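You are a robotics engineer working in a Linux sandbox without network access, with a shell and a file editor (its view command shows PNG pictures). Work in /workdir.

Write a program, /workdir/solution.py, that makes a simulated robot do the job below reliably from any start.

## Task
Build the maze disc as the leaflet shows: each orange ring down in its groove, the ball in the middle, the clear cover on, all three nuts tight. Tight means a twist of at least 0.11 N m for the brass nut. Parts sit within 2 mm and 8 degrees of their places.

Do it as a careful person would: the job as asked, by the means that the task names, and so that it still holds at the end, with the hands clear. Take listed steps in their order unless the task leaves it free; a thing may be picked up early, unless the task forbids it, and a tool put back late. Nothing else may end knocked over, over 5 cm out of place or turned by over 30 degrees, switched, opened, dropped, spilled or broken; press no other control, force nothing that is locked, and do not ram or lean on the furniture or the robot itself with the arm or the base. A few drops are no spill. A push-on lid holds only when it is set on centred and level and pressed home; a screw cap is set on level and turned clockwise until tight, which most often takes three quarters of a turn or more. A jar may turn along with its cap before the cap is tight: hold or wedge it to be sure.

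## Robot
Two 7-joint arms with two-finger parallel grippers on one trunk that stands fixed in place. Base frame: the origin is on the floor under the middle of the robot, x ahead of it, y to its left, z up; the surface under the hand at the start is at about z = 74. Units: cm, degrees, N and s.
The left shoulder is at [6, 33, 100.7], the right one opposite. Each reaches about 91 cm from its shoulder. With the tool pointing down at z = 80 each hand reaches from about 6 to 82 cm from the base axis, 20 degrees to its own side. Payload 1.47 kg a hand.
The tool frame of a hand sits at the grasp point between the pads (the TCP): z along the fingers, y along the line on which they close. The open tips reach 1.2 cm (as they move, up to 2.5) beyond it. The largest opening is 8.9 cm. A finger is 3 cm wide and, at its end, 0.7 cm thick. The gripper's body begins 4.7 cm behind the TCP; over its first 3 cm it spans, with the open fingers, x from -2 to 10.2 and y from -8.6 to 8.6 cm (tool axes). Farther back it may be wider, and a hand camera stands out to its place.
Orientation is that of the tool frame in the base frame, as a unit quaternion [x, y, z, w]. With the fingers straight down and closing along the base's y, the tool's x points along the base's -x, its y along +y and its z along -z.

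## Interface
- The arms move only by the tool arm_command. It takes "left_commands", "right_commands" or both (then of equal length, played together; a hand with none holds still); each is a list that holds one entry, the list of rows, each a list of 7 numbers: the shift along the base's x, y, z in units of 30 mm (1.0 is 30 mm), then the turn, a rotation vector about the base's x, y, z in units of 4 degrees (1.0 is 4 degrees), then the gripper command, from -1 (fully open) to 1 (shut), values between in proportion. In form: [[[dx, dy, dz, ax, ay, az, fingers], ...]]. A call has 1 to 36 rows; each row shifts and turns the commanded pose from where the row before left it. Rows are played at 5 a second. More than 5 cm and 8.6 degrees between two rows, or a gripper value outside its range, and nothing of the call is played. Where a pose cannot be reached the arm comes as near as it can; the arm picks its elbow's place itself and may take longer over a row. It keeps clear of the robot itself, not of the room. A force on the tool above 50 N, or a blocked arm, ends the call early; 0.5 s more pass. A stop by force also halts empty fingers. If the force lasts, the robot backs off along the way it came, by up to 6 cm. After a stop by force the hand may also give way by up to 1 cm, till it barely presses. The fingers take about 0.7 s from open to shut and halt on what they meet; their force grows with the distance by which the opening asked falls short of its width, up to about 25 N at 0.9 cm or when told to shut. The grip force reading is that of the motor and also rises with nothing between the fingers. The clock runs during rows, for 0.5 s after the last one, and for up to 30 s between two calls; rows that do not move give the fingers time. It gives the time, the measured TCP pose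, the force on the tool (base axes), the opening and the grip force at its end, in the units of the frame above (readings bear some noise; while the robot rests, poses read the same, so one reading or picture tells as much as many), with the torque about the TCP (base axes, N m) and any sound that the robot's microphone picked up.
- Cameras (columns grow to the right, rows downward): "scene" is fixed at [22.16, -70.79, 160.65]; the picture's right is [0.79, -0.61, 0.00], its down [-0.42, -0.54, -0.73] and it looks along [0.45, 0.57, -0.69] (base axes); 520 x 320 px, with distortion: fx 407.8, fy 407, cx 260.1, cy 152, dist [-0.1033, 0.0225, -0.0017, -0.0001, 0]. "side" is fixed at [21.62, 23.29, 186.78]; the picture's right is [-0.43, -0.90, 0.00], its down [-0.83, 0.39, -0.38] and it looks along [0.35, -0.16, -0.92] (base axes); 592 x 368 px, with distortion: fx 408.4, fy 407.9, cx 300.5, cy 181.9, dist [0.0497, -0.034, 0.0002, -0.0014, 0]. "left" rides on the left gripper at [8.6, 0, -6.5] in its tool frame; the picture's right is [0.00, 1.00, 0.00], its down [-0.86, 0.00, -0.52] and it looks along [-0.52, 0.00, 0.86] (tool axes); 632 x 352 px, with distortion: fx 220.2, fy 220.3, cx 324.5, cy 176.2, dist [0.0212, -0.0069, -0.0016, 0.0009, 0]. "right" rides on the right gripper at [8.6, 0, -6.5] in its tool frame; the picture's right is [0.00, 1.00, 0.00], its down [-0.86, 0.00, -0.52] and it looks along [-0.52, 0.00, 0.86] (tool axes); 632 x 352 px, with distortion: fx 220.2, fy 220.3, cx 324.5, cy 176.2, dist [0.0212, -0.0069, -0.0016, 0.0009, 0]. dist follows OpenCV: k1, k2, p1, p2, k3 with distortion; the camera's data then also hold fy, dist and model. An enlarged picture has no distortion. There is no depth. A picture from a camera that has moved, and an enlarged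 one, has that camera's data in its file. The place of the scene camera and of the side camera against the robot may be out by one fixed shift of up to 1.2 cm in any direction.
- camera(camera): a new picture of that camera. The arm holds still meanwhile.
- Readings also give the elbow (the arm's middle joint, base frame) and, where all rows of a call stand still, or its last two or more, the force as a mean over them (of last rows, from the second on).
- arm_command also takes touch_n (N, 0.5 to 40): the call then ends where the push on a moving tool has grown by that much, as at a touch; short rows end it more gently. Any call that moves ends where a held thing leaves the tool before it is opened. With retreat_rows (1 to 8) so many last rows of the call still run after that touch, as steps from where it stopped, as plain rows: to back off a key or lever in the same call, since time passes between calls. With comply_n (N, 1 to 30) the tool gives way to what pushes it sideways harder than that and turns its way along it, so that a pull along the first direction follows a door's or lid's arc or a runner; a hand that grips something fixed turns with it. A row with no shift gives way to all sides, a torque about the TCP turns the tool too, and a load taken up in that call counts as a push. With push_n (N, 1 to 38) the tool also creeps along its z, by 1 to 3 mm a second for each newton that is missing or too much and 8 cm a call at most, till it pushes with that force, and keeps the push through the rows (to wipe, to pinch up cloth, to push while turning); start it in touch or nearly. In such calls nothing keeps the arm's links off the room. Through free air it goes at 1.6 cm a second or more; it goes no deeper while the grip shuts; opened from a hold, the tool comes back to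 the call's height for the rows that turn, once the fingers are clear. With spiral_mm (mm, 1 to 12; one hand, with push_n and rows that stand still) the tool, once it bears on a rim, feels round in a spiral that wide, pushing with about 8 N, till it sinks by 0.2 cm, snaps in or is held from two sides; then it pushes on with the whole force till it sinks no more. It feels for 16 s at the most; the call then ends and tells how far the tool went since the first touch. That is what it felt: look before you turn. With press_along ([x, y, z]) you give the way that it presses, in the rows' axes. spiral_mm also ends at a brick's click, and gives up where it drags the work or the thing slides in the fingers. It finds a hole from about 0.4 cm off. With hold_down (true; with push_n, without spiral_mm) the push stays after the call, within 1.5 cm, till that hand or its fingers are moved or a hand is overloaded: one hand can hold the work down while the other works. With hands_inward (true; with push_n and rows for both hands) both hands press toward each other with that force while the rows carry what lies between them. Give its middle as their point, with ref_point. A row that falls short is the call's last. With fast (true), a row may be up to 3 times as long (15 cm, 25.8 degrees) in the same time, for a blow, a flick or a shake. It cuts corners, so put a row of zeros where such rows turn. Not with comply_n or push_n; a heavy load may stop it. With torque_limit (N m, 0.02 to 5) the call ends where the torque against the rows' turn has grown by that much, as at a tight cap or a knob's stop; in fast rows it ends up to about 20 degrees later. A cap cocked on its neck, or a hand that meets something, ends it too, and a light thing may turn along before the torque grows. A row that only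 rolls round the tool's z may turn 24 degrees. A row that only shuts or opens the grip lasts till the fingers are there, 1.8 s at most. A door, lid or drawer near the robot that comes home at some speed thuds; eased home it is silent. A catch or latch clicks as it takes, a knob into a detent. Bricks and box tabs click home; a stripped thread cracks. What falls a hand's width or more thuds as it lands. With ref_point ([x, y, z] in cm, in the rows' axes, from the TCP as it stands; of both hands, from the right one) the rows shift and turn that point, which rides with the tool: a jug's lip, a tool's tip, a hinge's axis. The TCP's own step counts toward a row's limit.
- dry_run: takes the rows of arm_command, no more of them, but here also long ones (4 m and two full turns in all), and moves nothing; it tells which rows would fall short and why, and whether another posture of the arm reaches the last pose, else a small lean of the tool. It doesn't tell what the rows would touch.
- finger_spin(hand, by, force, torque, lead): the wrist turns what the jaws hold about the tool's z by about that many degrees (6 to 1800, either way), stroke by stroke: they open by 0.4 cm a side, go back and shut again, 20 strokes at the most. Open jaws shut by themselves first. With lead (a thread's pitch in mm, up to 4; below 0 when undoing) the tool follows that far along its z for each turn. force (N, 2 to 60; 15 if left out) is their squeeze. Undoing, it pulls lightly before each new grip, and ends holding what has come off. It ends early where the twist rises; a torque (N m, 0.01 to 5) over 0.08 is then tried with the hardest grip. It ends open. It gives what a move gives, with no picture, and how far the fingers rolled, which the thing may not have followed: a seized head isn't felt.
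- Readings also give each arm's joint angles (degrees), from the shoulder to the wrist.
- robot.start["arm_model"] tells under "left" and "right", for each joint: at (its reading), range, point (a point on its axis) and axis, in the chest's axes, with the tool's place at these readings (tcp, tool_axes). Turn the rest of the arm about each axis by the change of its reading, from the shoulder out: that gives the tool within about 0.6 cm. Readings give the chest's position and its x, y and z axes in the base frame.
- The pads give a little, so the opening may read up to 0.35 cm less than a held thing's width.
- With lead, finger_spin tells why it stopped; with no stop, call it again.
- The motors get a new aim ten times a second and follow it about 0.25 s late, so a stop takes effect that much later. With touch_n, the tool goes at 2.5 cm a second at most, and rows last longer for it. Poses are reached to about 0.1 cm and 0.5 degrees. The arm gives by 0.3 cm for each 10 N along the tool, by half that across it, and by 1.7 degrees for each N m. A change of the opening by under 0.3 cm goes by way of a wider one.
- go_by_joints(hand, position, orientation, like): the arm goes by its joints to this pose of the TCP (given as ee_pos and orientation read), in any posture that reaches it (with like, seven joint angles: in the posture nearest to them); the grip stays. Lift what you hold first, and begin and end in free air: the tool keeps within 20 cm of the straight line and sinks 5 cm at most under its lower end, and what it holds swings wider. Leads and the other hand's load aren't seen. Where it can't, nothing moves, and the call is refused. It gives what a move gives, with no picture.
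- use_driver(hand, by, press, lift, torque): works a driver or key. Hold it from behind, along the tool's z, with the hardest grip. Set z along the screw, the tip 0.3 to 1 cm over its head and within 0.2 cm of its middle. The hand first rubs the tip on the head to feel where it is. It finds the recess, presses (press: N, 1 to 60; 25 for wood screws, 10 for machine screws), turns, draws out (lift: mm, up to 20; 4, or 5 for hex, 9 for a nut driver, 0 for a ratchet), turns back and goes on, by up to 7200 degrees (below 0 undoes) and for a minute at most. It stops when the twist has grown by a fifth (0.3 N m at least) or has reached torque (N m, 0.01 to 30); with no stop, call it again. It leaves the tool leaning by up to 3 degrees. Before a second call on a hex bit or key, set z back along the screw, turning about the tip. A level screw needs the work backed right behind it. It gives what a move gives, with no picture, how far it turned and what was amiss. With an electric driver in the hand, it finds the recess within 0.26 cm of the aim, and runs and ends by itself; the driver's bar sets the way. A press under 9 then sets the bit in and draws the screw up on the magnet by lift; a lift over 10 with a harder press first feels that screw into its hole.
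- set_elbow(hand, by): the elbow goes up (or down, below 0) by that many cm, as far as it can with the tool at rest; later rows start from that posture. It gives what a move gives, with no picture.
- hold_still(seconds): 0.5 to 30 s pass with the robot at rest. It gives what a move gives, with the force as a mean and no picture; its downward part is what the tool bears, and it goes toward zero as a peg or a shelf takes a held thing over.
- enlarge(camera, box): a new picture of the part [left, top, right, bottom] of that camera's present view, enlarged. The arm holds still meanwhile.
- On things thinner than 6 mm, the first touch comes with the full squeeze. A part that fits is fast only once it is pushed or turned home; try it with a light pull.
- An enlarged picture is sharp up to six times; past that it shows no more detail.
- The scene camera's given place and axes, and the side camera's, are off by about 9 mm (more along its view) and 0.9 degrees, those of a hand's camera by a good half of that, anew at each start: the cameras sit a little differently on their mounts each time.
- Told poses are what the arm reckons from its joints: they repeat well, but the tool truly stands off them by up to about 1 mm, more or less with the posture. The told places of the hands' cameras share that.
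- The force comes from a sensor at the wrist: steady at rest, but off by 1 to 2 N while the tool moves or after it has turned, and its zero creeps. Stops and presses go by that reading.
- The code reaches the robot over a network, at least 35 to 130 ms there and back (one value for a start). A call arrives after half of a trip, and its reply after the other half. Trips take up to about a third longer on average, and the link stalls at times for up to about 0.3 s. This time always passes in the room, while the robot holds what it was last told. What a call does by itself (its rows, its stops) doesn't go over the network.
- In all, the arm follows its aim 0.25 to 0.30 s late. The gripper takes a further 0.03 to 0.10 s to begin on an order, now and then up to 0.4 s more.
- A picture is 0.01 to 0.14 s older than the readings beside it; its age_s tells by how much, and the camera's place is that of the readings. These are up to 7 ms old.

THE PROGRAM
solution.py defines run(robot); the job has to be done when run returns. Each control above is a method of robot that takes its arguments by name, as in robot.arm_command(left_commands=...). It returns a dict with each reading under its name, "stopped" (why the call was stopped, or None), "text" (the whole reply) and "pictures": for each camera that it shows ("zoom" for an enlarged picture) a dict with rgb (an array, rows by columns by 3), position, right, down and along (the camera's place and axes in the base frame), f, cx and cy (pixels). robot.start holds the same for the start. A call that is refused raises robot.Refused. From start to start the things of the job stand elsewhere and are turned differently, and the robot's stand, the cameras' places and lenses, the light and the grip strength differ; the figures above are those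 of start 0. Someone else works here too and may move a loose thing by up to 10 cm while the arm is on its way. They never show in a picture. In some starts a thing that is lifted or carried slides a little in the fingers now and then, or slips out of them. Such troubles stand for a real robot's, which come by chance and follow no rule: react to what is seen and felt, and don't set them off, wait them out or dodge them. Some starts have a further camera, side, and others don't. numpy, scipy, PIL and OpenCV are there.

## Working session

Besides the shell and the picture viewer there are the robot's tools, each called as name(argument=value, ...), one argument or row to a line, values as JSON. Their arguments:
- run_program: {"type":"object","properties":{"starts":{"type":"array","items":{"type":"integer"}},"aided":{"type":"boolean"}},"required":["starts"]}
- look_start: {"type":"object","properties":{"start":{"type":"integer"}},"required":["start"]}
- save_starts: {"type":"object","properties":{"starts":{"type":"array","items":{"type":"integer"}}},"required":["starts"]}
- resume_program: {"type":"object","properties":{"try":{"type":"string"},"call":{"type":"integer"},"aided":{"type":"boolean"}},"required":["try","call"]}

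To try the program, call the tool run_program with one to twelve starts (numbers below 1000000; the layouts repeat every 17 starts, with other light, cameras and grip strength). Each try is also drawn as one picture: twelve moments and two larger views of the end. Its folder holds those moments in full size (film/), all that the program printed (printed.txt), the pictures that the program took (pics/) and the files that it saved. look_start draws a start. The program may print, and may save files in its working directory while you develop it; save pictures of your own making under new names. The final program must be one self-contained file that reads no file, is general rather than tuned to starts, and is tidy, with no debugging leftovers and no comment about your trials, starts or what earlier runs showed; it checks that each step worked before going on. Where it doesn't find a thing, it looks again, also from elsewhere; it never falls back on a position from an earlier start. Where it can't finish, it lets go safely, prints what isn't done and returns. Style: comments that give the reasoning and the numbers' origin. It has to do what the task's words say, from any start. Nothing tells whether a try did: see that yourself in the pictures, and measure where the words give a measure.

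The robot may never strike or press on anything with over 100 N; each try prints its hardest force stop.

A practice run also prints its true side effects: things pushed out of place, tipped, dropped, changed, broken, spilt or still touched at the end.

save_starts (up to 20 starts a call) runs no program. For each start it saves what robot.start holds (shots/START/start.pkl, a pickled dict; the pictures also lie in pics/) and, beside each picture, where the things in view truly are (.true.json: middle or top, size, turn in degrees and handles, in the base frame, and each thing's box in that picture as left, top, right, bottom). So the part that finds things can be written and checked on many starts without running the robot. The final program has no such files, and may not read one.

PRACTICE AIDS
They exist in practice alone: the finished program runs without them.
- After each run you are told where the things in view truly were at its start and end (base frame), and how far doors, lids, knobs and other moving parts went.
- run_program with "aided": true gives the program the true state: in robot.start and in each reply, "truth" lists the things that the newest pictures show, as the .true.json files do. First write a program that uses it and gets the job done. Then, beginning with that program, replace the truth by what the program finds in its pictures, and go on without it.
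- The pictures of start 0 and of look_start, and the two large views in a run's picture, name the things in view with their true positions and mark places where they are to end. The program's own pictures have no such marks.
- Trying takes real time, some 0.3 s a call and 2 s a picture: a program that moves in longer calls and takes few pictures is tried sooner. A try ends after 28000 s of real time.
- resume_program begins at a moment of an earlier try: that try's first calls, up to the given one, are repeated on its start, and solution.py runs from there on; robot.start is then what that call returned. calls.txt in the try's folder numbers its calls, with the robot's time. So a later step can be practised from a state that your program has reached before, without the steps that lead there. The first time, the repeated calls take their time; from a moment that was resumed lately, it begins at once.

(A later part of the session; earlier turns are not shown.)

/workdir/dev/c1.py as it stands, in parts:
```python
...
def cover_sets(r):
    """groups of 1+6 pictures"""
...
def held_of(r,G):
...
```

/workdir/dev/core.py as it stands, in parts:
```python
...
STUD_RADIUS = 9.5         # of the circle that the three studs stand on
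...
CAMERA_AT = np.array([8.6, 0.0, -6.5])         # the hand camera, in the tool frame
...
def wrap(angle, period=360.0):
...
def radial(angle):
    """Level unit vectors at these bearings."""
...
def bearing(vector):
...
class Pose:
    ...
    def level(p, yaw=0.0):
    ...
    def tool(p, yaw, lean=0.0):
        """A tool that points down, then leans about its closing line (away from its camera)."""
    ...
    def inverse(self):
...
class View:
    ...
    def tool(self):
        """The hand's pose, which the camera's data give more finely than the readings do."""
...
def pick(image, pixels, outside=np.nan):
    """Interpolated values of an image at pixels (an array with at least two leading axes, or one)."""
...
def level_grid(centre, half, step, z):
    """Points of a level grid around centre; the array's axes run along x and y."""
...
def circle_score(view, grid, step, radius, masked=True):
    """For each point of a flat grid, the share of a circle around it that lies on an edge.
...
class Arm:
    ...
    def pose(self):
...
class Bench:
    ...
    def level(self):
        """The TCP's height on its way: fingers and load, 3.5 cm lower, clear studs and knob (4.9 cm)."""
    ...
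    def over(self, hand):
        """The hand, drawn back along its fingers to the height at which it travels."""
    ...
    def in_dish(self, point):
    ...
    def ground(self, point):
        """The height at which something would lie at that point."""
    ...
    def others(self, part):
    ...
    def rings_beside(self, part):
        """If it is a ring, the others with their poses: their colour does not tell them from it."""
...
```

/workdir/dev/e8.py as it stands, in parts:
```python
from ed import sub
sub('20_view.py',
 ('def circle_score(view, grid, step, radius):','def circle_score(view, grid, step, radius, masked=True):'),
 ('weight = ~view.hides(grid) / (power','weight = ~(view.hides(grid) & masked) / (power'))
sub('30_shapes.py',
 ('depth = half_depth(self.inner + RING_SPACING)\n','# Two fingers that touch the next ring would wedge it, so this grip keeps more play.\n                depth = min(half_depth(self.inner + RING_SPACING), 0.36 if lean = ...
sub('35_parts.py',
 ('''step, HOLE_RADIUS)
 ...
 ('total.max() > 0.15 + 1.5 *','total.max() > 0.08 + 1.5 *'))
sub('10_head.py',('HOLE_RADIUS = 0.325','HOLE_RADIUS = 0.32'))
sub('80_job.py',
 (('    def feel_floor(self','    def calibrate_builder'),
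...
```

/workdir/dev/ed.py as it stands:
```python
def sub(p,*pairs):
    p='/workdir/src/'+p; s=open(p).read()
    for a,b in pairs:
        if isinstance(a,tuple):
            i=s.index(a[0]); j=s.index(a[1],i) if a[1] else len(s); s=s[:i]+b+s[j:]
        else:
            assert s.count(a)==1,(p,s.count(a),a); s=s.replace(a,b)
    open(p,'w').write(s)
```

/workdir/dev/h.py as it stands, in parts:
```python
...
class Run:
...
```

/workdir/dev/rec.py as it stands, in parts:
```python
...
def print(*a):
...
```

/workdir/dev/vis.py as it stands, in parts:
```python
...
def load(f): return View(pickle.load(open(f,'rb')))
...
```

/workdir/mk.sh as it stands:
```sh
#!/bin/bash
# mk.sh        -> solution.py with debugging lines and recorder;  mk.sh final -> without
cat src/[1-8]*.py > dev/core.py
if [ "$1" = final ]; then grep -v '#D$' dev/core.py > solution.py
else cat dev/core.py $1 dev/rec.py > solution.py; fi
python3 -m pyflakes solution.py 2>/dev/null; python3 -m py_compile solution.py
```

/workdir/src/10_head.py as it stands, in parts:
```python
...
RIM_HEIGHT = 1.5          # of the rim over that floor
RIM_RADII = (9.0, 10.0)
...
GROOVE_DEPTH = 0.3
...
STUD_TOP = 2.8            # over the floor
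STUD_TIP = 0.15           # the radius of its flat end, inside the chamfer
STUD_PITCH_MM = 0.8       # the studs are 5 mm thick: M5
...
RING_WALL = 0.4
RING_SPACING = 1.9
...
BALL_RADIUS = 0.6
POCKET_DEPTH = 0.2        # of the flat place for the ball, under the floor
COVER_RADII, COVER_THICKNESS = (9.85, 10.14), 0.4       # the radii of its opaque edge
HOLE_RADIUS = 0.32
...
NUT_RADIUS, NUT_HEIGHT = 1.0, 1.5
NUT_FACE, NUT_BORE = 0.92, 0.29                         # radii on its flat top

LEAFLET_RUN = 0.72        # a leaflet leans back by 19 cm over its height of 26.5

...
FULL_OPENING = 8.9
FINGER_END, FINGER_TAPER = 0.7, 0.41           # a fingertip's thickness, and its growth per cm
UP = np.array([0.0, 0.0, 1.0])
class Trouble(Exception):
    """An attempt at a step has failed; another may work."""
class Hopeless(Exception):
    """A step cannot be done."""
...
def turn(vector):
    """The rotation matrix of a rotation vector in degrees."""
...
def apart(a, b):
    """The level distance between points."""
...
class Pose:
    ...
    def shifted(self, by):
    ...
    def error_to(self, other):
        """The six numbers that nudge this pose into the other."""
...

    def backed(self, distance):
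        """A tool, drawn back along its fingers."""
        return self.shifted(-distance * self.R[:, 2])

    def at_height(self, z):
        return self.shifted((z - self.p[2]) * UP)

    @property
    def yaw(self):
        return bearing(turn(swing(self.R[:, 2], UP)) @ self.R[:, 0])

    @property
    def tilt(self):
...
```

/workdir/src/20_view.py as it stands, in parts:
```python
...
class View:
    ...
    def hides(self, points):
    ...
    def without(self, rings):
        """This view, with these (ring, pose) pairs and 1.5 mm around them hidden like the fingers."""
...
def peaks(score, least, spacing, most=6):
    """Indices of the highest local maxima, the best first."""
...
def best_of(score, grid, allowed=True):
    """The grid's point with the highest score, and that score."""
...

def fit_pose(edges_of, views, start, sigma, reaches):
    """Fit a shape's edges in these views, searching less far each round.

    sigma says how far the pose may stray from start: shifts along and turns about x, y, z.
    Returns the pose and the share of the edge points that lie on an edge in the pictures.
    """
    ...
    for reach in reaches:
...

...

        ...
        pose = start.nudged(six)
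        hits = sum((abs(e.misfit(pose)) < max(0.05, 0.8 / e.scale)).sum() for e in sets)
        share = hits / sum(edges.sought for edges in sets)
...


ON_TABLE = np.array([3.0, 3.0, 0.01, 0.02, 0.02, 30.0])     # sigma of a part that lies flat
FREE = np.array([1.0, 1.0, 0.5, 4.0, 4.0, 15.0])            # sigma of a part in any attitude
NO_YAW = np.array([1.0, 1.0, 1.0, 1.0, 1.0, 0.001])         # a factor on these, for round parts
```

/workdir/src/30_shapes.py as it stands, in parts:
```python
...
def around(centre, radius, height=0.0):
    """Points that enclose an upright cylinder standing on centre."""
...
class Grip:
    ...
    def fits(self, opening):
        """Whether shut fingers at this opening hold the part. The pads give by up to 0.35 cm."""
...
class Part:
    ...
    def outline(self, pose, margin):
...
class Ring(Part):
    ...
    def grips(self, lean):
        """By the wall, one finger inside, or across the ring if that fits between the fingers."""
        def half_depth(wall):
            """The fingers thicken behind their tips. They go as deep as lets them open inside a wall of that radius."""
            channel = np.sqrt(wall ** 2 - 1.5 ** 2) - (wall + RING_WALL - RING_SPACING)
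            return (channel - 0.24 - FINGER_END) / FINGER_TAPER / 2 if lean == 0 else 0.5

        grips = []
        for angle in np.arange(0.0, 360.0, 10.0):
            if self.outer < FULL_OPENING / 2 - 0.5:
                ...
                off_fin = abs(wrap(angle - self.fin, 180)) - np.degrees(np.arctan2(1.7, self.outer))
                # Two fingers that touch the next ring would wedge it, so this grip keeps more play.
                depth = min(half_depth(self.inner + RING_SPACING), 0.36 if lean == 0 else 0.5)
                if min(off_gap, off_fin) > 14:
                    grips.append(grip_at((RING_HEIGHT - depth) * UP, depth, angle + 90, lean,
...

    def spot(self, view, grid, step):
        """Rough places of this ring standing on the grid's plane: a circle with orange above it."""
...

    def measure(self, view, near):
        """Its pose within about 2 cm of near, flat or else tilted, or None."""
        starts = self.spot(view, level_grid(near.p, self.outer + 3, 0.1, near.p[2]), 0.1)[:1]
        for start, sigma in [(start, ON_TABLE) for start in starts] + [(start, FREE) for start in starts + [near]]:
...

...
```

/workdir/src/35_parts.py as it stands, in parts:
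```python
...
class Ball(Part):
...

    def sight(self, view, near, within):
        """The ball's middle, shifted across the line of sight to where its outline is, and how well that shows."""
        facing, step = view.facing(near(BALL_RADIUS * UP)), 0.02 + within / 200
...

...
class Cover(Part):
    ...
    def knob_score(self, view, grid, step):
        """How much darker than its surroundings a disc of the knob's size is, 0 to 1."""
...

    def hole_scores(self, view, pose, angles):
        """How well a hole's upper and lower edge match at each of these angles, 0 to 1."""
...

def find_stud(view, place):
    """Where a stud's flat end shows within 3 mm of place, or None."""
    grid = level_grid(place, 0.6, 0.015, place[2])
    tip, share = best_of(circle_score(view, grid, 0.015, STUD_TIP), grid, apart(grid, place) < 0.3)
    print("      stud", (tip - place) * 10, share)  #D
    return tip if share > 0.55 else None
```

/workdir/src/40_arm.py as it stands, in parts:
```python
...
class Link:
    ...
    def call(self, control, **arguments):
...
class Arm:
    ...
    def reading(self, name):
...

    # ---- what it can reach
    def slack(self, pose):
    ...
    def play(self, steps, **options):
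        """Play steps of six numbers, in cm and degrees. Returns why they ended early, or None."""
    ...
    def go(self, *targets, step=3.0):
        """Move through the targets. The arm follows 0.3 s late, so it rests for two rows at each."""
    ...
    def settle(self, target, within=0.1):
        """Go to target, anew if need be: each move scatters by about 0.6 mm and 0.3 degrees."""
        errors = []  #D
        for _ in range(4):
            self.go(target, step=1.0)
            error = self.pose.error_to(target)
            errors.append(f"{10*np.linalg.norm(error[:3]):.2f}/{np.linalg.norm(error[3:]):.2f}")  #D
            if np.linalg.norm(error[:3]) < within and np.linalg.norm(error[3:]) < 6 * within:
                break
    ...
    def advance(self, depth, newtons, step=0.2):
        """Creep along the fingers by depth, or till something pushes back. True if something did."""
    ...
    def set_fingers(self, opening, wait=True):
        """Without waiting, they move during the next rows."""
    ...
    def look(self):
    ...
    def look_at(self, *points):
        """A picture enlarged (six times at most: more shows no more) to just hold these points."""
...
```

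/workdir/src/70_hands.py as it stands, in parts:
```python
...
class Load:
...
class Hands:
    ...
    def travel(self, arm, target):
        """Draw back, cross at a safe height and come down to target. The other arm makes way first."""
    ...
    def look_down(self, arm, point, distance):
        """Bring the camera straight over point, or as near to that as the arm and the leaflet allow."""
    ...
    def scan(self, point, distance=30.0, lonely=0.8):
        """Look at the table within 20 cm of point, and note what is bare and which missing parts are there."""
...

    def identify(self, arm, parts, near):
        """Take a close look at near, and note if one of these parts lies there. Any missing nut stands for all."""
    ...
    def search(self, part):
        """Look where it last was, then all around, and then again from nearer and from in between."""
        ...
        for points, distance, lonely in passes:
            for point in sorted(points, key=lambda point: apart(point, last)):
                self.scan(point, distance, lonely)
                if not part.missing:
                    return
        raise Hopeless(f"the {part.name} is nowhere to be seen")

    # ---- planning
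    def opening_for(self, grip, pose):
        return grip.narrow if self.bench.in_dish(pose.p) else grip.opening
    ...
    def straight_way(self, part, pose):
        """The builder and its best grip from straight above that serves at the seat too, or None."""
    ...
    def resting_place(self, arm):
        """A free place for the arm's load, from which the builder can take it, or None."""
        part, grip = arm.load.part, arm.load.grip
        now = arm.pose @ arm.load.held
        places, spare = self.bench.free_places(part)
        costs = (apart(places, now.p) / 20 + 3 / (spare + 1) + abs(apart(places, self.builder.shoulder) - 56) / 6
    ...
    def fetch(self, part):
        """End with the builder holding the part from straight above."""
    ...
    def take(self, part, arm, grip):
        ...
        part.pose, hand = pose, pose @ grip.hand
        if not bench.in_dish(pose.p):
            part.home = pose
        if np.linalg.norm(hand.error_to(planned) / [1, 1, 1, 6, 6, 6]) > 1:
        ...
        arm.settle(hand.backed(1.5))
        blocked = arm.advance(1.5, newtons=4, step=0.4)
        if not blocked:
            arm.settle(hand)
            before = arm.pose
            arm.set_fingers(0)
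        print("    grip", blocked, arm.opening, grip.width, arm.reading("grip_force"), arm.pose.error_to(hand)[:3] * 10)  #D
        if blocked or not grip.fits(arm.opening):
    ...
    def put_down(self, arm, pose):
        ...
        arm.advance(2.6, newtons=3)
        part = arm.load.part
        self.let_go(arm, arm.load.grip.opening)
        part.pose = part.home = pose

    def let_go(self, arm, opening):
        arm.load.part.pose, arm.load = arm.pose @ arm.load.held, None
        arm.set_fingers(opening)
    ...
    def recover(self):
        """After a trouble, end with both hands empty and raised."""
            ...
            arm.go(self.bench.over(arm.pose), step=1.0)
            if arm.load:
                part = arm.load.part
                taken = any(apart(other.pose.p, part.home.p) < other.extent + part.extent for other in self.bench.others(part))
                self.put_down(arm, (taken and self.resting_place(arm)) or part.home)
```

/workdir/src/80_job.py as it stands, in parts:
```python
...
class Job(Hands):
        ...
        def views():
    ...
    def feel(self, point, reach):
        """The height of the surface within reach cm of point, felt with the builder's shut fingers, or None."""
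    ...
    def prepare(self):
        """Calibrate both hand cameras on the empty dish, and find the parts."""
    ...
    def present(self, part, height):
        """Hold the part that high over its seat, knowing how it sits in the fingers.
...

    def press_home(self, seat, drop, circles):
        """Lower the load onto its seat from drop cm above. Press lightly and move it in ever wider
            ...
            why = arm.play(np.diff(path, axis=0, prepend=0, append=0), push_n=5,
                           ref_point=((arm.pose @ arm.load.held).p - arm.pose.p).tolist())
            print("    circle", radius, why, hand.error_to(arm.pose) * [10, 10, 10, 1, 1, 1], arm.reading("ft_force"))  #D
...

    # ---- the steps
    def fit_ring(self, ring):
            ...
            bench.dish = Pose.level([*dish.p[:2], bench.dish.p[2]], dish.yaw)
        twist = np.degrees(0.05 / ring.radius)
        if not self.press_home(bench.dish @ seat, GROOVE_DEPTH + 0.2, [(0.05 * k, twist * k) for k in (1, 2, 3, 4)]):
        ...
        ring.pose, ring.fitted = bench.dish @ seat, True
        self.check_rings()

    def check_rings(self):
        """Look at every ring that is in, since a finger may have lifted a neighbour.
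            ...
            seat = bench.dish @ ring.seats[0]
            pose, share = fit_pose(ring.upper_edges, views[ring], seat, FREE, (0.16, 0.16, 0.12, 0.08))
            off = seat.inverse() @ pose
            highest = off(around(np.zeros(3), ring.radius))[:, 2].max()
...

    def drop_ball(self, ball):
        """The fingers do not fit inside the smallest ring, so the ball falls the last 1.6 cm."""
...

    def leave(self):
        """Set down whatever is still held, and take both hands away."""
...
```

resume_program(
  try="015_start77",
  call=311,
)

```text
start 77: the program ran to its end; ended at 615 s after 6 calls; force stops 0; side effects: mz cover is still touched; picture: runs/020_start77/film.png
truly, at the start (base frame, cm): smallest maze ring middle [54.2, -32.8, 74.9], turned -61.0 degrees; small maze ring middle [73.9, 52.1, 74.9], turned -117.0 degrees; large maze ring middle [75.6, -23.3, 74.9], turned -89.0 degrees; largest maze ring middle [50.7, -13.3, 74.9], turned -63.0 degrees; steel ball middle [55.1, -25.9, 74.6], turned -139.0 degrees; clear cover middle [44.3, 37.7, 76.1], turned 8.0 degrees; brass nut middle [63.4, 26.3, 74.7], turned -69.0 degrees; brass nut middle [44.9, 12.2, 74.7], turned -64.0 degrees; brass nut middle [76.7, 38.0, 74.7], turned 109.0 degrees; maze dish middle [60.5, 12.0, 76.4], turned -90.0 degrees; cover rest middle [48.9, 37.3, 74.6], turned -89.0 degrees; ball holder middle [73.5, -4.0, 74.6], turned -90.0 degrees
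truly, at the end (base frame, cm): smallest maze ring middle [60.1, 11.8, 76.0], turned -88.0 degrees; small maze ring middle [60.5, 11.8, 76.0], turned -91.0 degrees; large maze ring middle [60.5, 12.3, 76.0], turned -89.0 degrees; largest maze ring middle [60.6, 12.0, 76.0], turned -90.0 degrees; steel ball middle [60.5, 12.0, 75.9], turned -109.0 degrees; clear cover middle [60.5, 12.1, 78.0], turned 31.0 degrees; brass nut middle [63.4, 26.3, 74.7], turned -69.0 degrees; brass nut middle [44.9, 12.2, 74.7], turned -64.0 degrees; brass nut middle [76.7, 38.0, 74.7], turned 109.0 degrees; maze dish middle [60.5, 12.0, 76.4], turned -90.0 degrees; ball holder middle [73.5, -4.0, 74.6], turned -90.0 degrees; leaflet middle [89.5, 9.7, 87.3], turned -91.0 degrees; cover rest middle [48.9, 37.3, 74.6], turned -89.0 degrees
```

```bash
cd /workdir; cat runs/020_start77/log.txt; ls runs/020_start77/pics/*.png | tail -9; python3 mont.py dev/o.png 3 632 $(ls runs/020_start77/pics/*.png | tail -8)
```

```text
[77.15 17.9  94.3 ] -27.70181843492138 [60.47 11.97 80.89]
Stopped: the right hand did not get to its aim (right hand out of reach, approached as far as the arm can: row 30 (row 30: the arm is stretched; short by 2.1 cm and 3.0 degrees)).
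Not fitted: cover, nut 1, nut 2, nut 3.
runs/020_start77/pics/357_left.png
runs/020_start77/pics/358_zoom.png
runs/020_start77/pics/359_zoom.png
runs/020_start77/pics/360_zoom.png
```

View /workdir/dev/o.png

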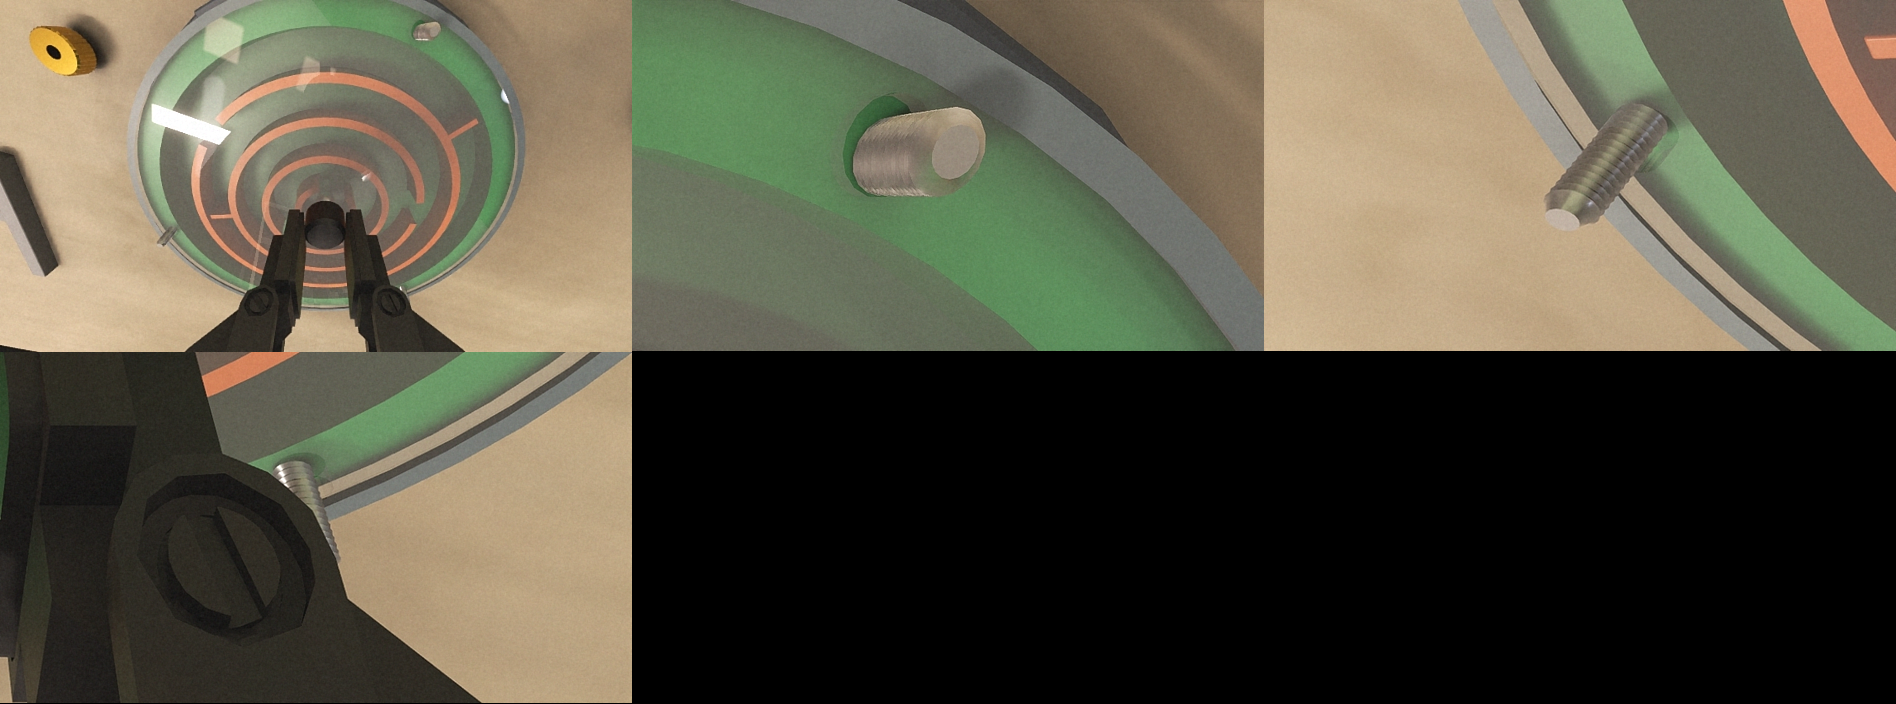

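```bash
cd /workdir/dev; cat c1.py c2.py | head -60; cd ..; echo; grep -h "check .* ring" runs/015_start*/log.txt | awk '{print $(NF-1), $NF}' | sort -n | awk '{printf "%s/%s ", $1,$2}'; echo; grep -B8 "met something" runs/015_start78/log.txt | cut -c1-200
```

```text
from h import *
core.print=lambda *a:None
def cover_sets(r):
    """groups of 1+6 pictures"""
    F=r.fitted(); I=[i for i in r.pics() if r.clock(i)>F['ball']+.05]
    return [I[k:k+7] for k in range(len(I)-6) if I[k+6]-I[k]==6 and r.R[I[k+1]][0]=='enlarge']
def held_of(r,G):
    v=r.V(G[0]); c=Cover(); near=v.tool@c.grips(0)[0].hand.inverse()
    p=c.measure_aloft(v,near); return v.tool.inverse()@p
if __name__=='__main__':
    rows=[]
    for st in (63,68,70,67):
        r=Run(f'014_start{st}'); G=cover_sets(r)[0]; held=held_of(r,G); c=Cover()
        lens=bearing(held.inverse()(CAMERA_AT)); tot=np.zeros(1200); per=[]
        for i,first in zip(G[1:],round(lens)+np.array([30,70,110,-70,-110,-150])):
            v=r.V(i); a=first+np.arange(0,40,.1); s=c.hole_scores(v,v.tool@held,a); per.append((v,a,s)); tot[np.round(a*10).astype(int)%1200]+=np.maximum(s-.2,0)
        best=tot.argmax()/10; row=[]
        for v,a,s in per:
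            k=np.where(abs(wrap(a-best,120))<.05)[0]
            if len(k):
                uv=v.project((v.tool@held)(9.5*radial(a[k[0]])+.2*UP)); print(st,round(a[k[0]]-lens),s[k[0]].round(2),v.scale((v.tool@held)(9.5*radial(a[k[0]]))).round())
                im=cv2.getRectSubPix(v.rgb[...,::-1].copy(),(200,160),tuple(map(float,uv))); row.append(cv2.resize(im,None,fx=2,fy=2).clip(0,255).astype(np.uint8))
        rows.append(np.hstack(row[:2]))
    cv2.imwrite('o.png',np.vstack([np.hstack(rows[:2]),np.hstack(rows[2:])]))
from c1 import *
import pickle
data=[]
for st in range(63,71):
    r=Run(f'014_start{st}')
    for G in cover_sets(r)[:2]:
        try: held=held_of(r,G)
        except Exception as e: print('skip',st); continue
        data.append((st,held,[r.V(i) for i in G[1:]]))
def scores(c,view,pose,angles,mask,size,mode):
    step, middle = 0.03, (angles[0] + angles[-1]) / 2
    stretch = pose @ Pose.level(STUD_RADIUS * radial(middle), middle)
    places = stretch.inverse()(pose(STUD_RADIUS * radial(angles)))[:, :2]
    half = np.round((abs(places).max(axis=0) + 0.7) / step)
    view=copy.copy(view)
    if not mask: view.hidden=np.zeros((view.height,view.width),np.uint8)
    if mode=='chroma':
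        L=np.log(view.rgb+20); view.rgb=(150*(L-L.mean(axis=2,keepdims=True))).astype(np.float32)
    if mode=='mix':
        L=np.log(view.rgb+20); view.rgb=(150*(L-.7*L.mean(axis=2,keepdims=True))).astype(np.float32)
    score = sum(circle_score(view, stretch(level_grid((0, 0), half * step, step, z)), step, HOLE_RADIUS) for z in (0.0, COVER_THICKNESS)) / 2
    score = ndimage.maximum_filter1d(score, size, axis=0)
    return pick(score, (places / step + half)[:, ::-1])
for mask,size,mode in ():
    out=[]
    for st,held,V in data:
        lens=bearing(held.inverse()(CAMERA_AT)); tot=np.zeros(1200); 
        for v,first in zip(V,round(lens)+np.array([30,70,110,-70,-110,-150])):
            a=first+np.arange(0,40,.1); s=scores(None,v,v.tool@held,a,mask,size,mode); 
            tot[np.round(a*10).astype(int)%1200]+=np.maximum(ndimage.maximum_filter1d(s,7)-.15,0)
        tot=ndimage.gaussian_filter1d(tot,3,mode='wrap'); t=np.arange(1200)/10; b=t[tot.argmax()]
        out.append('%.2f/%.2f'%(tot.max(),tot[abs(wrap(t-b,120))>3].max()))
    print(mask,size,mode,*out)
out=[]
for st,held,V in data:
    lens=bearing(held.inverse()(CAMERA_AT)); tot=np.zeros(1200)

-1.1/0.99 -1.07/0.95 -1.04/0.99 -1.04/0.99 -1.02/0.99 -0.9/0.99 -0.89/0.94 -0.88/0.99 -0.86/0.99 -0.85/0.98 -0.83/0.9 -0.8/1.0 -0.79/0.99 -0.78/0.86 -0.77/1.0 -0.73/1.0 -0.72/0.83 -0.7/0.99 -0.7/1.0 -0.67/0.99 -0.66/0.99 -0.64/0.98 -0.64/0.99 -0.64/1.0 -0.61/0.99 -0.61/0.99 -0.59/1.0 -0.58/0.92 -0.58/0.99 -0.58/0.99 -0.57/0.98 -0.56/1.0 -0.54/0.97 -0.54/0.99 -0.54/1.0 -0.52/0.99 -0.51/0.99 -0.51/1.0 -0.5/1.0 -0.48/0.99 -0.48/0.99 -0.46/0.98 -0.44/0.99 -0.44/1.0 -0.43/0.94 -0.42/0.99 -0.41/0.98 -0.41/1.0 -0.4/0.99 -0.4/0.99 -0.4/0.99 -0.39/0.99 -0.37/0.98 -0.36/0.99 -0.35/0.74 -0.35/0.99 -0.34/0.99 -0.33/0.98 -0.29/0.89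 -0.28/0.99 -0.28/0.99 -0.27/0.92 -0.27/1.0 -0.26/0.99 -0.25/0.97 -0.25/0.99 -0.24/0.93 -0.17/0.93 -0.15/0.93 -0.13/0.99 -0.13/0.99 -0.12/0.82 -0.1/0.76 -0.1/0.89 -0.07/0.7 -0.04/0.79 0.05/0.92 0.06/0.77 0.08/0.96 0.14/0.54 0.33/0.79 0.39/0.89 0.41/0.88 0.71/0.88 0.74/0.89 3.42/1.0 3.49/0.99 
    check largest ring [ 0.    0.21 -0.42] [-0.05 -0.03  0.13] -0.34 0.99
    check large ring [ 0.21 -0.36 -0.52] [0.07 0.04 0.29] -0.44 1.0
FITTED large ring t=298.6
  take small ring left at [75.72 46.77 77.83] lean 0 winding 264 slack 1.4 t=301.1
      ring share 0.9692307692307692
    look (array([79.08, 47.06, 74.03]), np.float64(-85.0), np.float64(0.0), array([0.28, 0.03, 0.28])) [ -2.4  64.1 -23.3  42.5  21.8  76.3  76.5]
      settle 0.74/0.27
    grip True 1.93 0.7116894405032133 0.2 [-1.45 -0.45 -5.69]
Trying again: the fingers met something on their way to the small ring.
```

```bash
cd /workdir; grep -A7 "met something" runs/015_start78/log.txt | cut -c1-170; cd dev; cat > c5.py <<'E'
from c1 import *
data=[]
for name in [f'014_start{s}' for s in (63,64,68,70)]+[f'015_start{s}' for s in (71,73,74,75,76,77,78,79)]:
    r=Run(name)
    for G in cover_sets(r)[:1]:
        try: data.append((name[-2:],held_of(r,G),[r.V(i) for i in G[1:]]))
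        except Exception as e: print('skip',name)
def scores(view,pose,angles,zs,rad):
    step, middle = 0.03, (angles[0] + angles[-1]) / 2
    stretch = pose @ Pose.level(STUD_RADIUS * radial(middle), middle)
    places = stretch.inverse()(pose(STUD_RADIUS * radial(angles)))[:, :2]
    half = np.round((abs(places).max(axis=0) + 0.7) / step)
    score = sum(circle_score(view, stretch(level_grid((0, 0), half * step, step, z)), step, rad,masked=False) for z in zs) / len(zs)
    return pick(ndimage.maximum_filter(score, (9, 3)), (places / step + half)[:, ::-1])
for zs,rad in (((0,.4),.32),((0,.3),.32),((.1,.4),.32),((0,.35),.32),((0,.3),.3),((0,.3),.34),((0,.25),.32)):
    out=[]
    for st,held,V in data:
        lens=bearing(held.inverse()(CAMERA_AT)); tot=np.zeros(1200)
        for v,first in zip(V,round(lens)+np.array([30,70,110,-70,-110,-150])):
            a=first+np.arange(0,40,.1); tot[np.round(a*10).astype(int)%1200]+=np.maximum(scores(v,v.tool@held,a,zs,rad)-.15,0)
        tot=ndimage.gaussian_filter1d(tot,3,mode='wrap'); t=np.arange(1200)/10; b=t[tot.argmax()]
        out.append('%2.0f/%-2.0f'%(100*tot.max(),100*tot[abs(wrap(t-b,120))>3].max()))
    print(zs,rad,*out)
E
python3 c5.py
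```

```text
Trying again: the fingers met something on their way to the small ring.
  take small ring left at [76.34 45.14 77.79] lean 0 winding 295 slack 1.1 t=323.1
      ring share 0.9822064056939501
    look (array([73.02, 44.48, 74.01]), np.float64(-82.6), np.float64(0.0), array([-60.52, -25.8 ,   0.46])) [ -0.6  66.5 -26.5  38.7  24.8  78.3 108. ]
  take small ring left at [73.02 44.48 76.82] lean 0 winding 208 slack 4.5 t=328.0
      ring share 0.9607142857142857
    look (array([73.04, 44.51, 74.01]), np.float64(-82.6), np.float64(0.0), array([0.21, 0.35, 0.44])) [ -1.2  51.7 -14.8  63.1  12.5  66.7  21.6]
      settle 0.79/0.11
(0, 0.4) 0.32 46/13 52/6  28/8  40/17 57/9  73/9  49/15 50/8  18/11 19/4  43/19 63/16
(0, 0.3) 0.32 54/14 71/6  38/9  67/19 63/9  80/10 74/11 67/10 27/9  28/7  64/17 72/16
(0.1, 0.4) 0.32 74/13 80/6  38/7  73/14 91/8  109/11 87/12 85/11 30/8  28/3  75/20 91/16
(0, 0.35) 0.32 58/13 65/6  34/10 55/22 66/9  82/11 68/11 63/8  23/10 22/5  57/20 72/16
(0, 0.3) 0.3 43/12 62/6  32/9  69/22 54/9  70/10 72/10 60/9  18/10 19/7  65/20 61/11
(0, 0.3) 0.34 51/14 66/6  40/12 59/15 58/9  77/13 67/16 64/9  28/11 29/5  56/12 67/17
(0, 0.25) 0.32 41/14 53/9  26/8  52/16 53/9  70/10 50/10 50/10 19/8  18/5  46/14 59/16
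```

```bash
cd /workdir/dev; cat > e1.py <<'E'
from ed import sub
sub('10_head.py',
 ("(9.85, 10.14), 0.4 ","(9.85, 10.14), 0.3 "),
 ("FINGER_TAPER = 0.7, 0.41 ","FINGER_TAPER = 0.7, 0.5  "),
 ("COVER_RADII, COVER_THICKNESS","BALL_CREEP = np.array([-0.07, 0.0, 0.0])      # its mean shift while the nuts shake the dish\nCOVER_RADII, COVER_THICKNESS"))
sub('20_view.py',
 ("def fit_pose(edges_of, views, start, sigma, reaches):","def fit_pose(edges_of, views, start, sigma, reaches, within=0.05):"),
 ("that lie on an edge in the pictures.","that lie within so many cm of an edge."),
 ("max(0.05, 0.8 / e.scale)","max(within, 0.8 / e.scale)"))
sub('30_shapes.py',
 (("        def half_depth(wall):","        grips = []\n"),'''        def half_depth(wall):
            """The fingers thicken behind their tips. Opened by 2 mm, they have to stay clear of a wall of that radius."""
            channel = np.sqrt(wall ** 2 - 1.5 ** 2) - (wall + RING_WALL - RING_SPACING)
            return min((channel - 0.24 - FINGER_END) / FINGER_TAPER, 0.6) / 2 if lean == 0 else 0.5

'''),
 ('''                # Two fingers that touch the next ring would wedge it, so this grip keeps more play.
                depth = min(half_depth(self.inner + RING_SPACING), 0.36 if lean == 0 else 0.5)
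''','''                depth = half_depth(self.inner + RING_SPACING)
'''),
 ('''    def measure(self, view, near):
        """Its pose within about 2 cm of near, flat or else tilted, or None."""
''','''    def spot_on_dish(self, view, grid, step):
        return self.spot(view, grid, step)

    def measure(self, view, near):
        """Its pose within about 2 cm of near, flat or else tilted, or None."""
'''))
sub('35_parts.py',
 ('''    def sight(self, view, near, within):
        """The ball's middle''','''    def spot_on_dish(self, view, grid, step):
        score = circle_score(view, grid + BALL_RADIUS * UP, step, BALL_RADIUS)
        return [Pose.level(grid[index]) for index in peaks(score, 0.3, 2 / step, 3)]

    def sight(self, view, near, within):
        """The ball's middle'''),
 ('''    def sight(self, view, near, within):
        """near, shifted''','''    def spot_on_dish(self, view, grid, step):
        score = circle_score(view, grid + NUT_HEIGHT * UP, step, NUT_FACE)
        return [Pose.level(grid[index]) for index in peaks(score, 0.4, 2 / step, 4)]

    def sight(self, view, near, within):
        """near, shifted'''),
 ('''    def measure(self, view, near):
        """Its pose but for the turn.''','''    def spot_on_dish(self, view, grid, step):
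        knob = self.knob_score(view, grid + 1.1 * UP, step) * ~view.hides(grid + 1.1 * UP)
        return [Pose.level(grid[index]) for index in peaks(knob, 0.3, 4 / step, 2)]

    def measure(self, view, near):
        """Its pose but for the turn.'''),
 ('''    def hole_scores(''','''    def lies_at(self, view, seat):
        """Whether it lies flat there. On a single stud it would stand 6 mm higher and tilt by 4 degrees."""
        pose, share = fit_pose(self.edges, [view], seat, FREE * NO_YAW, (0.6, 0.3, 0.15, 0.1))
        print("    cover check", seat.error_to(pose) * [10, 10, 10, 1, 1, 1], share)  #D
        return share > 0.35 and np.linalg.norm(pose.p - seat.p) < 0.25 and pose.tilt < 1.2

    def hole_scores('''),
 (("def find_stud(",None),'''def find_stud(view, place):
    """Where a stud's flat end shows within 1.2 cm of place (7 degrees of the dish's turn), or None."""
    grid = level_grid(place, 1.5, 0.015, place[2])
    tip, share = best_of(circle_score(view, grid, 0.015, STUD_TIP), grid, apart(grid, place) < 1.2)
    print("      stud", (tip - place) * 10, share)  #D
    return tip if share > 0.55 else None


'''))
sub('40_arm.py',
 ('''        for _ in range(4):
            self.go(target, step=1.0)''','''        for _ in range(8):
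            self.go(target, step=1.0)'''),
 ("< 6 * within:","< max(6 * within, 0.4):"))
sub('70_hands.py',
 ('''    def identify(self''','''    def scan_dish(self, part, distance):
        """A part that has fallen may lie on the dish, at any height up to the studs' tips, or lean on it."""
        bench, arm, step = self.bench, self.builder, 0.1
        self.look_down(arm, bench.dish.p, distance + part.extent)
        half = RIM_RADII[1] + part.extent
        view = arm.look_at(around(bench.dish.p, half + part.extent)).without(bench.rings_beside(part))
        for z in bench.ground(bench.dish.p) + np.array([0.0, 1.5, 0.75, -0.75, 2.25]):
            for pose in part.spot_on_dish(view, level_grid(bench.dish.p, half + part.extent, step, z), step):
                if part.missing and apart(pose.p, bench.dish.p) < half:
                    self.identify(arm, [part], pose)

    def identify(self'''),
 ('''            for point in sorted(points, key=lambda point: apart(point, last)):
                self.scan(point, distance, lonely)
                if not part.missing:
                    return
''','''            for point in sorted(points, key=lambda point: apart(point, last)):
                if part.missing:
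                    self.scan(point, distance, lonely)
            if part.missing:
                self.scan_dish(part, distance - 5)
            if not part.missing:
                return
'''),
 ('''        blocked = arm.advance(1.5, newtons=4, step=0.4)
        if not blocked:
            arm.settle(hand)
            before = arm.pose
            arm.set_fingers(0)
''','''        if not arm.advance(1.5, newtons=4, step=0.4):
            arm.settle(hand)
        before = arm.pose
        # A touch within the last 2 mm is only a finger's back brushing a neighbour.
        blocked = np.linalg.norm(before.p - hand.p) > 0.2
        if not blocked:
            arm.set_fingers(0)
'''),
 ('''                part = arm.load.part
                taken =''','''                part = arm.load.part
                part.failed_grips += (part.home @ arm.load.grip.hand,)
                taken ='''))
sub('80_job.py',
 (("    def press_home(","    # ---- the steps"),'''    def lower(self, seat, drop):
        """Line the load up drop cm over its seat, and lower it till it touches."""
        arm = self.builder
        hand = seat @ arm.load.held.inverse()
        arm.settle(hand.shifted(drop * UP), within=0.05)
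        arm.advance(drop + 0.5, newtons=3, step=0.1)
        print("    touch", hand.error_to(arm.pose) * [10, 10, 10, 1, 1, 1], arm.reading("ft_force"))  #D

    def wiggle(self, radius, twist):
        """Press lightly, and move the load twice round a circle, twisting it to and fro, so that it finds its way in."""
        arm, phase = self.builder, np.arange(0.0, 721.0, 40.0)
        path = np.c_[radius * radial(phase), np.zeros((len(phase), 2)), twist * np.sin(np.radians(1.5 * phase))]
        why = arm.play(np.diff(path, axis=0, prepend=0, append=0), push_n=5, ref_point=(arm.load_pose.p - arm.pose.p).tolist())
        print("    circle", radius, why, (arm.load_pose.p - self.bench.dish.p) * 10, arm.reading("ft_force"))  #D
        if why:
            raise Trouble(f"the {arm.load.part.name} could not be pressed in ({why})")

    def release(self, opening):
        """A hand that still pressed would spring down by 2 mm as it opens. A stop by touch eases it."""
        arm = self.builder
        arm.advance(0.5, newtons=1.5, step=0.1)
        arm.go(arm.pose.backed(0.12))
        self.let_go(arm, opening)

'''),
 (("        twist = np.degrees(0.05","        self.check_rings()"),'''        seat = bench.dish @ seat
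        self.lower(seat, GROOVE_DEPTH + 0.2)
        for radius in (0.05, 0.1, 0.15, 0.2):
            self.wiggle(radius, np.degrees(radius / ring.radius))
            if arm.load_pose.p[2] < seat.p[2] + GROOVE_DEPTH / 3:
                break
        else:
            raise Trouble(f"the {ring.name} does not drop into its groove")
        self.release(arm.load.grip.narrow)
        ring.pose, ring.fitted = seat, True
'''),
 ('''            pose, share = fit_pose(ring.upper_edges, views[ring], seat, FREE, (0.16, 0.16, 0.12, 0.08))
''','''            # The two postures of the arm may disagree by a millimetre.
            pose, share = fit_pose(ring.upper_edges, views[ring], seat, FREE, (0.16, 0.16, 0.12, 0.12), within=0.1)
'''),
 (("    def drop_ball(","    def leave("),'''    def middle(self, view, part):
        """The pocket's middle, by the smallest ring as this view has it, so that the arm's own error drops out."""
        ring = self.bench.rings[-1]
        pose, share = fit_pose(ring.upper_edges, [view], ring.pose, ON_TABLE / 20, (0.16, 0.16, 0.12, 0.08))
        print("    middle", (pose.p - ring.pose.p) * 10, share)  #D
        return (pose if share > 0.6 else ring.pose).p + (GROOVE_DEPTH - POCKET_DEPTH) * UP

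    def drop_ball(self, ball):
        """The fingers do not fit inside the smallest ring, so the ball falls the last 1.6 cm."""
        arm, bench = self.builder, self.bench
        view, seat = self.present(ball, 2.0)
        seat = bench.dish @ seat
        aim = Pose(self.middle(view) - BALL_CREEP, seat.R).at_height(seat.p[2])
        arm.settle(aim @ arm.load.held.inverse(), within=0.03)
        self.let_go(arm, 2.0)
        self.look_down(arm, bench.dish.p, 19)
        view = arm.look_at(bench.rings[-1].outline(bench.dish, 0.5))
        aim = Pose.level(self.middle(view) - BALL_CREEP)
        pose = ball.measure(view, aim)
        print("    ball", pose and (pose.p - aim.p) * 10)  #D
        ball.pose, ball.missing = pose or aim, pose is None
        # With the creep allowed for, this keeps it within the 2 mm asked for both now and at the end.
        if ball.missing or apart(pose.p, aim.p) > 0.12:
            raise Trouble("the ball is not in the middle")
        ball.fitted = True

    def free_ball(self):
        """One step toward getting a stray ball out: rings leave, from the middle outward, till the fingers get at it."""
        bench = self.bench
        rings = [ring for ring in bench.rings if bench.in_dish(ring.pose.p)]
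        part = rings[-1] if rings and not self.straight_way(bench.ball, bench.ball.pose) else bench.ball
        part.fitted = False
        self.fetch(part)
        self.put_back(self.builder)

    def set_cover(self, cover):
        """A look tells whether it is down. The hand's height does not: the knob may have slid in the fingers."""
        arm, bench = self.builder, self.bench
        above_studs = STUD_TOP - RIM_HEIGHT + 0.3
        seat = bench.dish @ self.present(cover, above_studs + 1.5)[1]
        self.lower(seat, above_studs)
        for radius in (0.0, 0.1, 0.2, 0.3):
            if radius:
                self.wiggle(radius, np.degrees(radius / STUD_RADIUS))
            if cover.lies_at(arm.look(), seat):
                break
        else:
            raise Trouble("the cover does not drop over the studs")
        self.release(arm.load.grip.opening)
        cover.pose = seat
        if not cover.lies_at(arm.look(), seat):
            raise Trouble("the cover does not lie flat on the dish")
        cover.fitted = True

    def start_nut(self, nut):
        """Set the nut on its stud, and return its seat. Spinning a nut may have turned the dish on its plate."""
        arm, bench = self.builder, self.bench
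        for height in (3.0, 4.0, 5.0):
            view, seat = self.present(nut, height)
            tip = find_stud(view, bench.dish(nut.stud))
            if tip is not None and abs(apart(tip, bench.dish.p) - STUD_RADIUS) < 0.3:
                break
        else:
            raise Trouble(f"the stud for {nut.name} cannot be made out")
        bench.dish = Pose.level(bench.dish.p, bearing(tip - bench.dish.p) - bearing(nut.stud))
        seat = (bench.dish @ seat).shifted(tip - bench.dish(nut.stud))
        self.lower(seat.at_height(tip[2] - NUT_LEAD_IN), NUT_LEAD_IN + 0.3)
        arm.play(np.zeros((3, 6)), push_n=6, spiral_mm=2)
        print("    spiral", (arm.load_pose.p - tip) * 10)  #D
        # On the stud's end it would stand 5 mm higher, and beside the stud 5 mm lower.
        if abs(arm.load_pose.p[2] - tip[2] + NUT_LEAD_IN) > 0.25:
            raise Trouble(f"{nut.name} does not go onto its stud")
        return seat

    def spin(self, sense):
        """Spin the nut between the builder's fingers on (1) or off (-1). Returns why that ended, or an empty text."""
        arm = self.builder
        # A call makes about three turns; the stud has thread for about six.
        for _ in range(4):
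            # Half as much again as the 0.11 N m asked for, since the wrist's reading is rough.
            reply = self.link.call("finger_spin", hand=arm.side, by=1800 * sense, lead=STUD_PITCH_MM * sense,
                                   torque=0.17 if sense > 0 else 0.4)
            print("    spin", reply["stopped"], reply.get("fingers rolled"), arm.pose.p, arm.opening, reply.get("sound"))  #D
            if reply["stopped"]:
                break
        return reply["stopped"] or ""

    def screw_on(self, nut):
        arm, bench = self.builder, self.bench
        seat = self.start_nut(nut)
        load, arm.load, nut.pose = arm.load, None, seat
        tight = "torque asked" in self.spin(1)
        arm.set_fingers(load.grip.opening)
        arm.go(bench.over(arm.pose), step=1.0)
        top = self.feel(seat.p + NUT_HEIGHT * UP, 1.0)
        print("    nut check", top and (top - seat.p[2] - NUT_HEIGHT) * 10)  #D
        if top is None or top < bench.dish(nut.stud)[2] + 0.3:
            nut.missing = True
            raise Trouble(f"{nut.name} is not on its stud")
        # Felt heights are good to half a millimetre, and one turn less would leave it 0.8 mm higher.
        if not tight or top > seat.p[2] + NUT_HEIGHT + 0.12:
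            self.unscrew(nut, seat.at_height(top - NUT_HEIGHT), load.grip)
            raise Trouble(f"{nut.name} did not come tight on the cover")
        nut.fitted = True

    def unscrew(self, nut, pose, grip):
        """Take off a nut that has jammed or has not caught the thread, and end holding it."""
        arm = self.builder
        arm.set_fingers(grip.opening, wait=False)
        self.travel(arm, (pose @ grip.hand).backed(1.5))
        arm.settle(pose @ grip.hand, within=0.05)
        why = self.spin(-1)
        arm.fingers = 1.0
        if not grip.fits(arm.opening):
            arm.set_fingers(grip.opening)
            raise Hopeless(f"{nut.name} neither comes tight nor comes off ({why})")
        arm.load = Load(nut, grip, grip.hand.inverse())

    def build(self):
        """Always do the first step that is not done, anew after a slip, a missed grip or a failed check."""
        bench = self.bench
        self.prepare()
        steps = {Ring: self.fit_ring, Ball: self.drop_ball, Cover: self.set_cover, Nut: self.screw_on}
        attempts = dict.fromkeys(bench.parts, 0)
        while part := next((part for part in bench.parts if not part.fitted), None):
            attempts[part] += 1
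            if attempts[part] > 12:
                raise Hopeless(f"the {part.name} could not be fitted in twelve attempts")
            try:
                self.recover()
                if part.missing:
                    self.search(part)
                if not (bench.ball.fitted or bench.ball.missing) and bench.in_dish(bench.ball.pose.p):
                    self.free_ball()
                    continue
                self.fetch(part)
                steps[type(part)](part)
                print(f"FITTED {part.name} t={self.link.readings['clock']}")  #D
            except Trouble as trouble:
                print(f"Trying again: {trouble}.")

'''),
 ("def middle(self, view, part):","def middle(self, view):"))
sub('40_arm.py',('''    # ---- what it can reach''','''    @property
    def load_pose(self):
        return self.pose @ self.load.held

    # ---- what it can reach'''))
sub('10_head.py',("# radii on its flat top\n","# radii on its flat top\nNUT_LEAD_IN = 0.52        # how far it sinks over a stud before its thread begins\n"))
sub('70_hands.py',
 (("            if arm.load:\n                part = arm.load.part\n                part.failed",None),'''            if arm.load:
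                arm.load.part.failed_grips += (arm.load.part.home @ arm.load.grip.hand,)
                self.put_back(arm)


'''),
 ('''    def let_go(self''','''    def put_back(self, arm):
        """Put the load where it last lay on the table, or else on a free place."""
        part = arm.load.part
        taken = any(apart(other.pose.p, part.home.p) < other.extent + part.extent for other in self.bench.others(part))
        self.put_down(arm, (taken and self.resting_place(arm)) or part.home)

    def let_go(self'''))
import re
for f in ('70_hands.py','80_job.py'):
    p='/workdir/src/'+f; s=open(p).read(); s=s.replace('(arm.pose @ arm.load.held)','arm.load_pose').replace('arm.pose @ arm.load.held,','arm.load_pose,').replace('= arm.pose @ arm.load.held\n','= arm.load_pose\n'); open(p,'w').write(s)
E
python3 e1.py; cd ..; ./mk.sh; cd dev; sed -i 's/^for zs,rad in .*/for zs,rad in (((0,.3),.32),((0.03,.33),.32),((-.03,.27),.32),((0,.3),.33)):/' c5.py; python3 c5.py
```

```text
(0, 0.3) 0.32 74/13 80/6  38/7  73/13 91/8  110/11 87/12 85/11 30/8  28/3  75/20 91/16
(0.03, 0.33) 0.32 62/14 60/6  29/5  48/12 87/5  106/11 68/13 64/9  25/9  24/2  54/17 88/15
(-0.03, 0.27) 0.32 77/13 85/6  41/11 81/18 85/9  103/11 89/12 86/10 29/9  28/5  80/21 89/16
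(0, 0.3) 0.33 72/14 81/6  39/6  71/14 87/7  108/13 85/15 86/10 30/9  28/3  74/16 89/17
```

```bash
cd /workdir; grep -h "stud\|spin\|spiral\|touch \[[^]]*\]$" runs/015_start77/log.txt | sed 's/the twist.*asked for/T/; s/stopped in row.*measured one/HELD/' | cut -c1-130; cd dev; python3 - <<'E'
from h import *
r=Run('015_start77')
for n,k,x in r.R:
    if n=='finger_spin': print(x['text'][:600]); break
E
```

```text
Trying again: the cover does not drop over the studs.
      stud [-0.6   1.05  0.  ] 0.96611273
    touch [ 1.   -0.11 -1.44]
    spiral HELD [ 0.37  1.96 -5.44]
    spin None 1060.0 [-0.65  2.52 -0.25] None [  -1.    54.8   31.5   68.2  -28.9   64.4 -160.1]
    spin None 1080.0 [ 1.52  3.58 -2.64] None [  -1.8   54.9   32.2   69.   -29.8   63.3 -160.6]
    spin T 41.0 [ 0.68  4.36 -3.24] None [17.2 50.1  1.1 70.2 -1.5 59.1  2.8]
      stud [-0.9  -2.85  0.  ] 0.29837584
    touch [-0.28 -0.67  0.28]
    spiral HELD [-5.5  -3.13 -5.12]
    spin None 1120.0 [-5.43 -3.68 -0.31] None [ -21.9   26.1   38.3  118.4  -22.9   42.8 -174.2]
    spin T 1030.0 [-5.35 -3.25 -4.62] None [ -13.1   24.2   29.   118.7  -17.    41.3 -118.1]
      stud [ 2.85 -0.9   0.  ] 0.18300028
    touch [-0.22 -0.34  0.49]
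    spiral HELD [-3.31 -0.58 -5.31]
    spin the grip shut on nothing 200.0 [-1.02 -0.14  4.09] None [ 19.3  31.9  12.6 101.2  -8.2  48.2   0.6]
Trying again: nut 3 is not on its stud.
clock: 777.9
left_ee_pos: [69.88, 12.4, 80.54]
left_orientation: [0.104, 0.995, 0.004, 0.001]
left_ft_force: [0.8, 0.1, 0.1]
left_mean force: [0.81, 0.15, 0.18]
left_wrist_torque: [-0.04, 0.14, 0.04]
left_finger_gap: 2.96
left_grip_force: 0.1
left_joint angles: [-1.0, 54.8, 31.5, 68.2, -28.9, 64.4, -160.1]
left_elbow: [32.62, 30.72, 113.9]
right_ee_pos: [40.08, -65.0, 100.61]
right_orientation: [0.596, 0.803, 0.002, -0.001]
right_ft_force: [-0.2, 0.8, -0.6]
right_mean force: [-0.22, 0.88, -0.55]
right_wrist_torque: [-0.11, -0.02, 0.0]
right_finger_gap: 2.56
right_grip_force: 0.1
right_joint an
```

```bash
cd /workdir/dev; cat > e2.py <<'E'
from ed import sub
sub('80_job.py',
 (("        arm.play(np.zeros((3, 6)), push_n=6, spiral_mm=2)","        return seat\n"),'''        # On the stud's end it would stand 5 mm higher, and beside the stud 5 mm lower.
        if arm.load_pose.p[2] > tip[2] - NUT_LEAD_IN + 0.1:
            arm.play(np.zeros((3, 6)), push_n=6, spiral_mm=2)
            print("    spiral", (arm.load_pose.p - tip) * 10)  #D
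        if abs(arm.load_pose.p[2] - tip[2] + NUT_LEAD_IN) > 0.25:
            raise Trouble(f"{nut.name} does not go onto its stud")
'''))
sub('70_hands.py',("        if not bench.in_dish(pose.p):\n            part.home = pose","        if part.home is None or apart(pose.p, bench.dish.p) > RIM_RADII[1] + part.extent:\n            part.home = pose"))
E
python3 e2.py; cd ..; ./mk.sh
```

```text
(no output)
```

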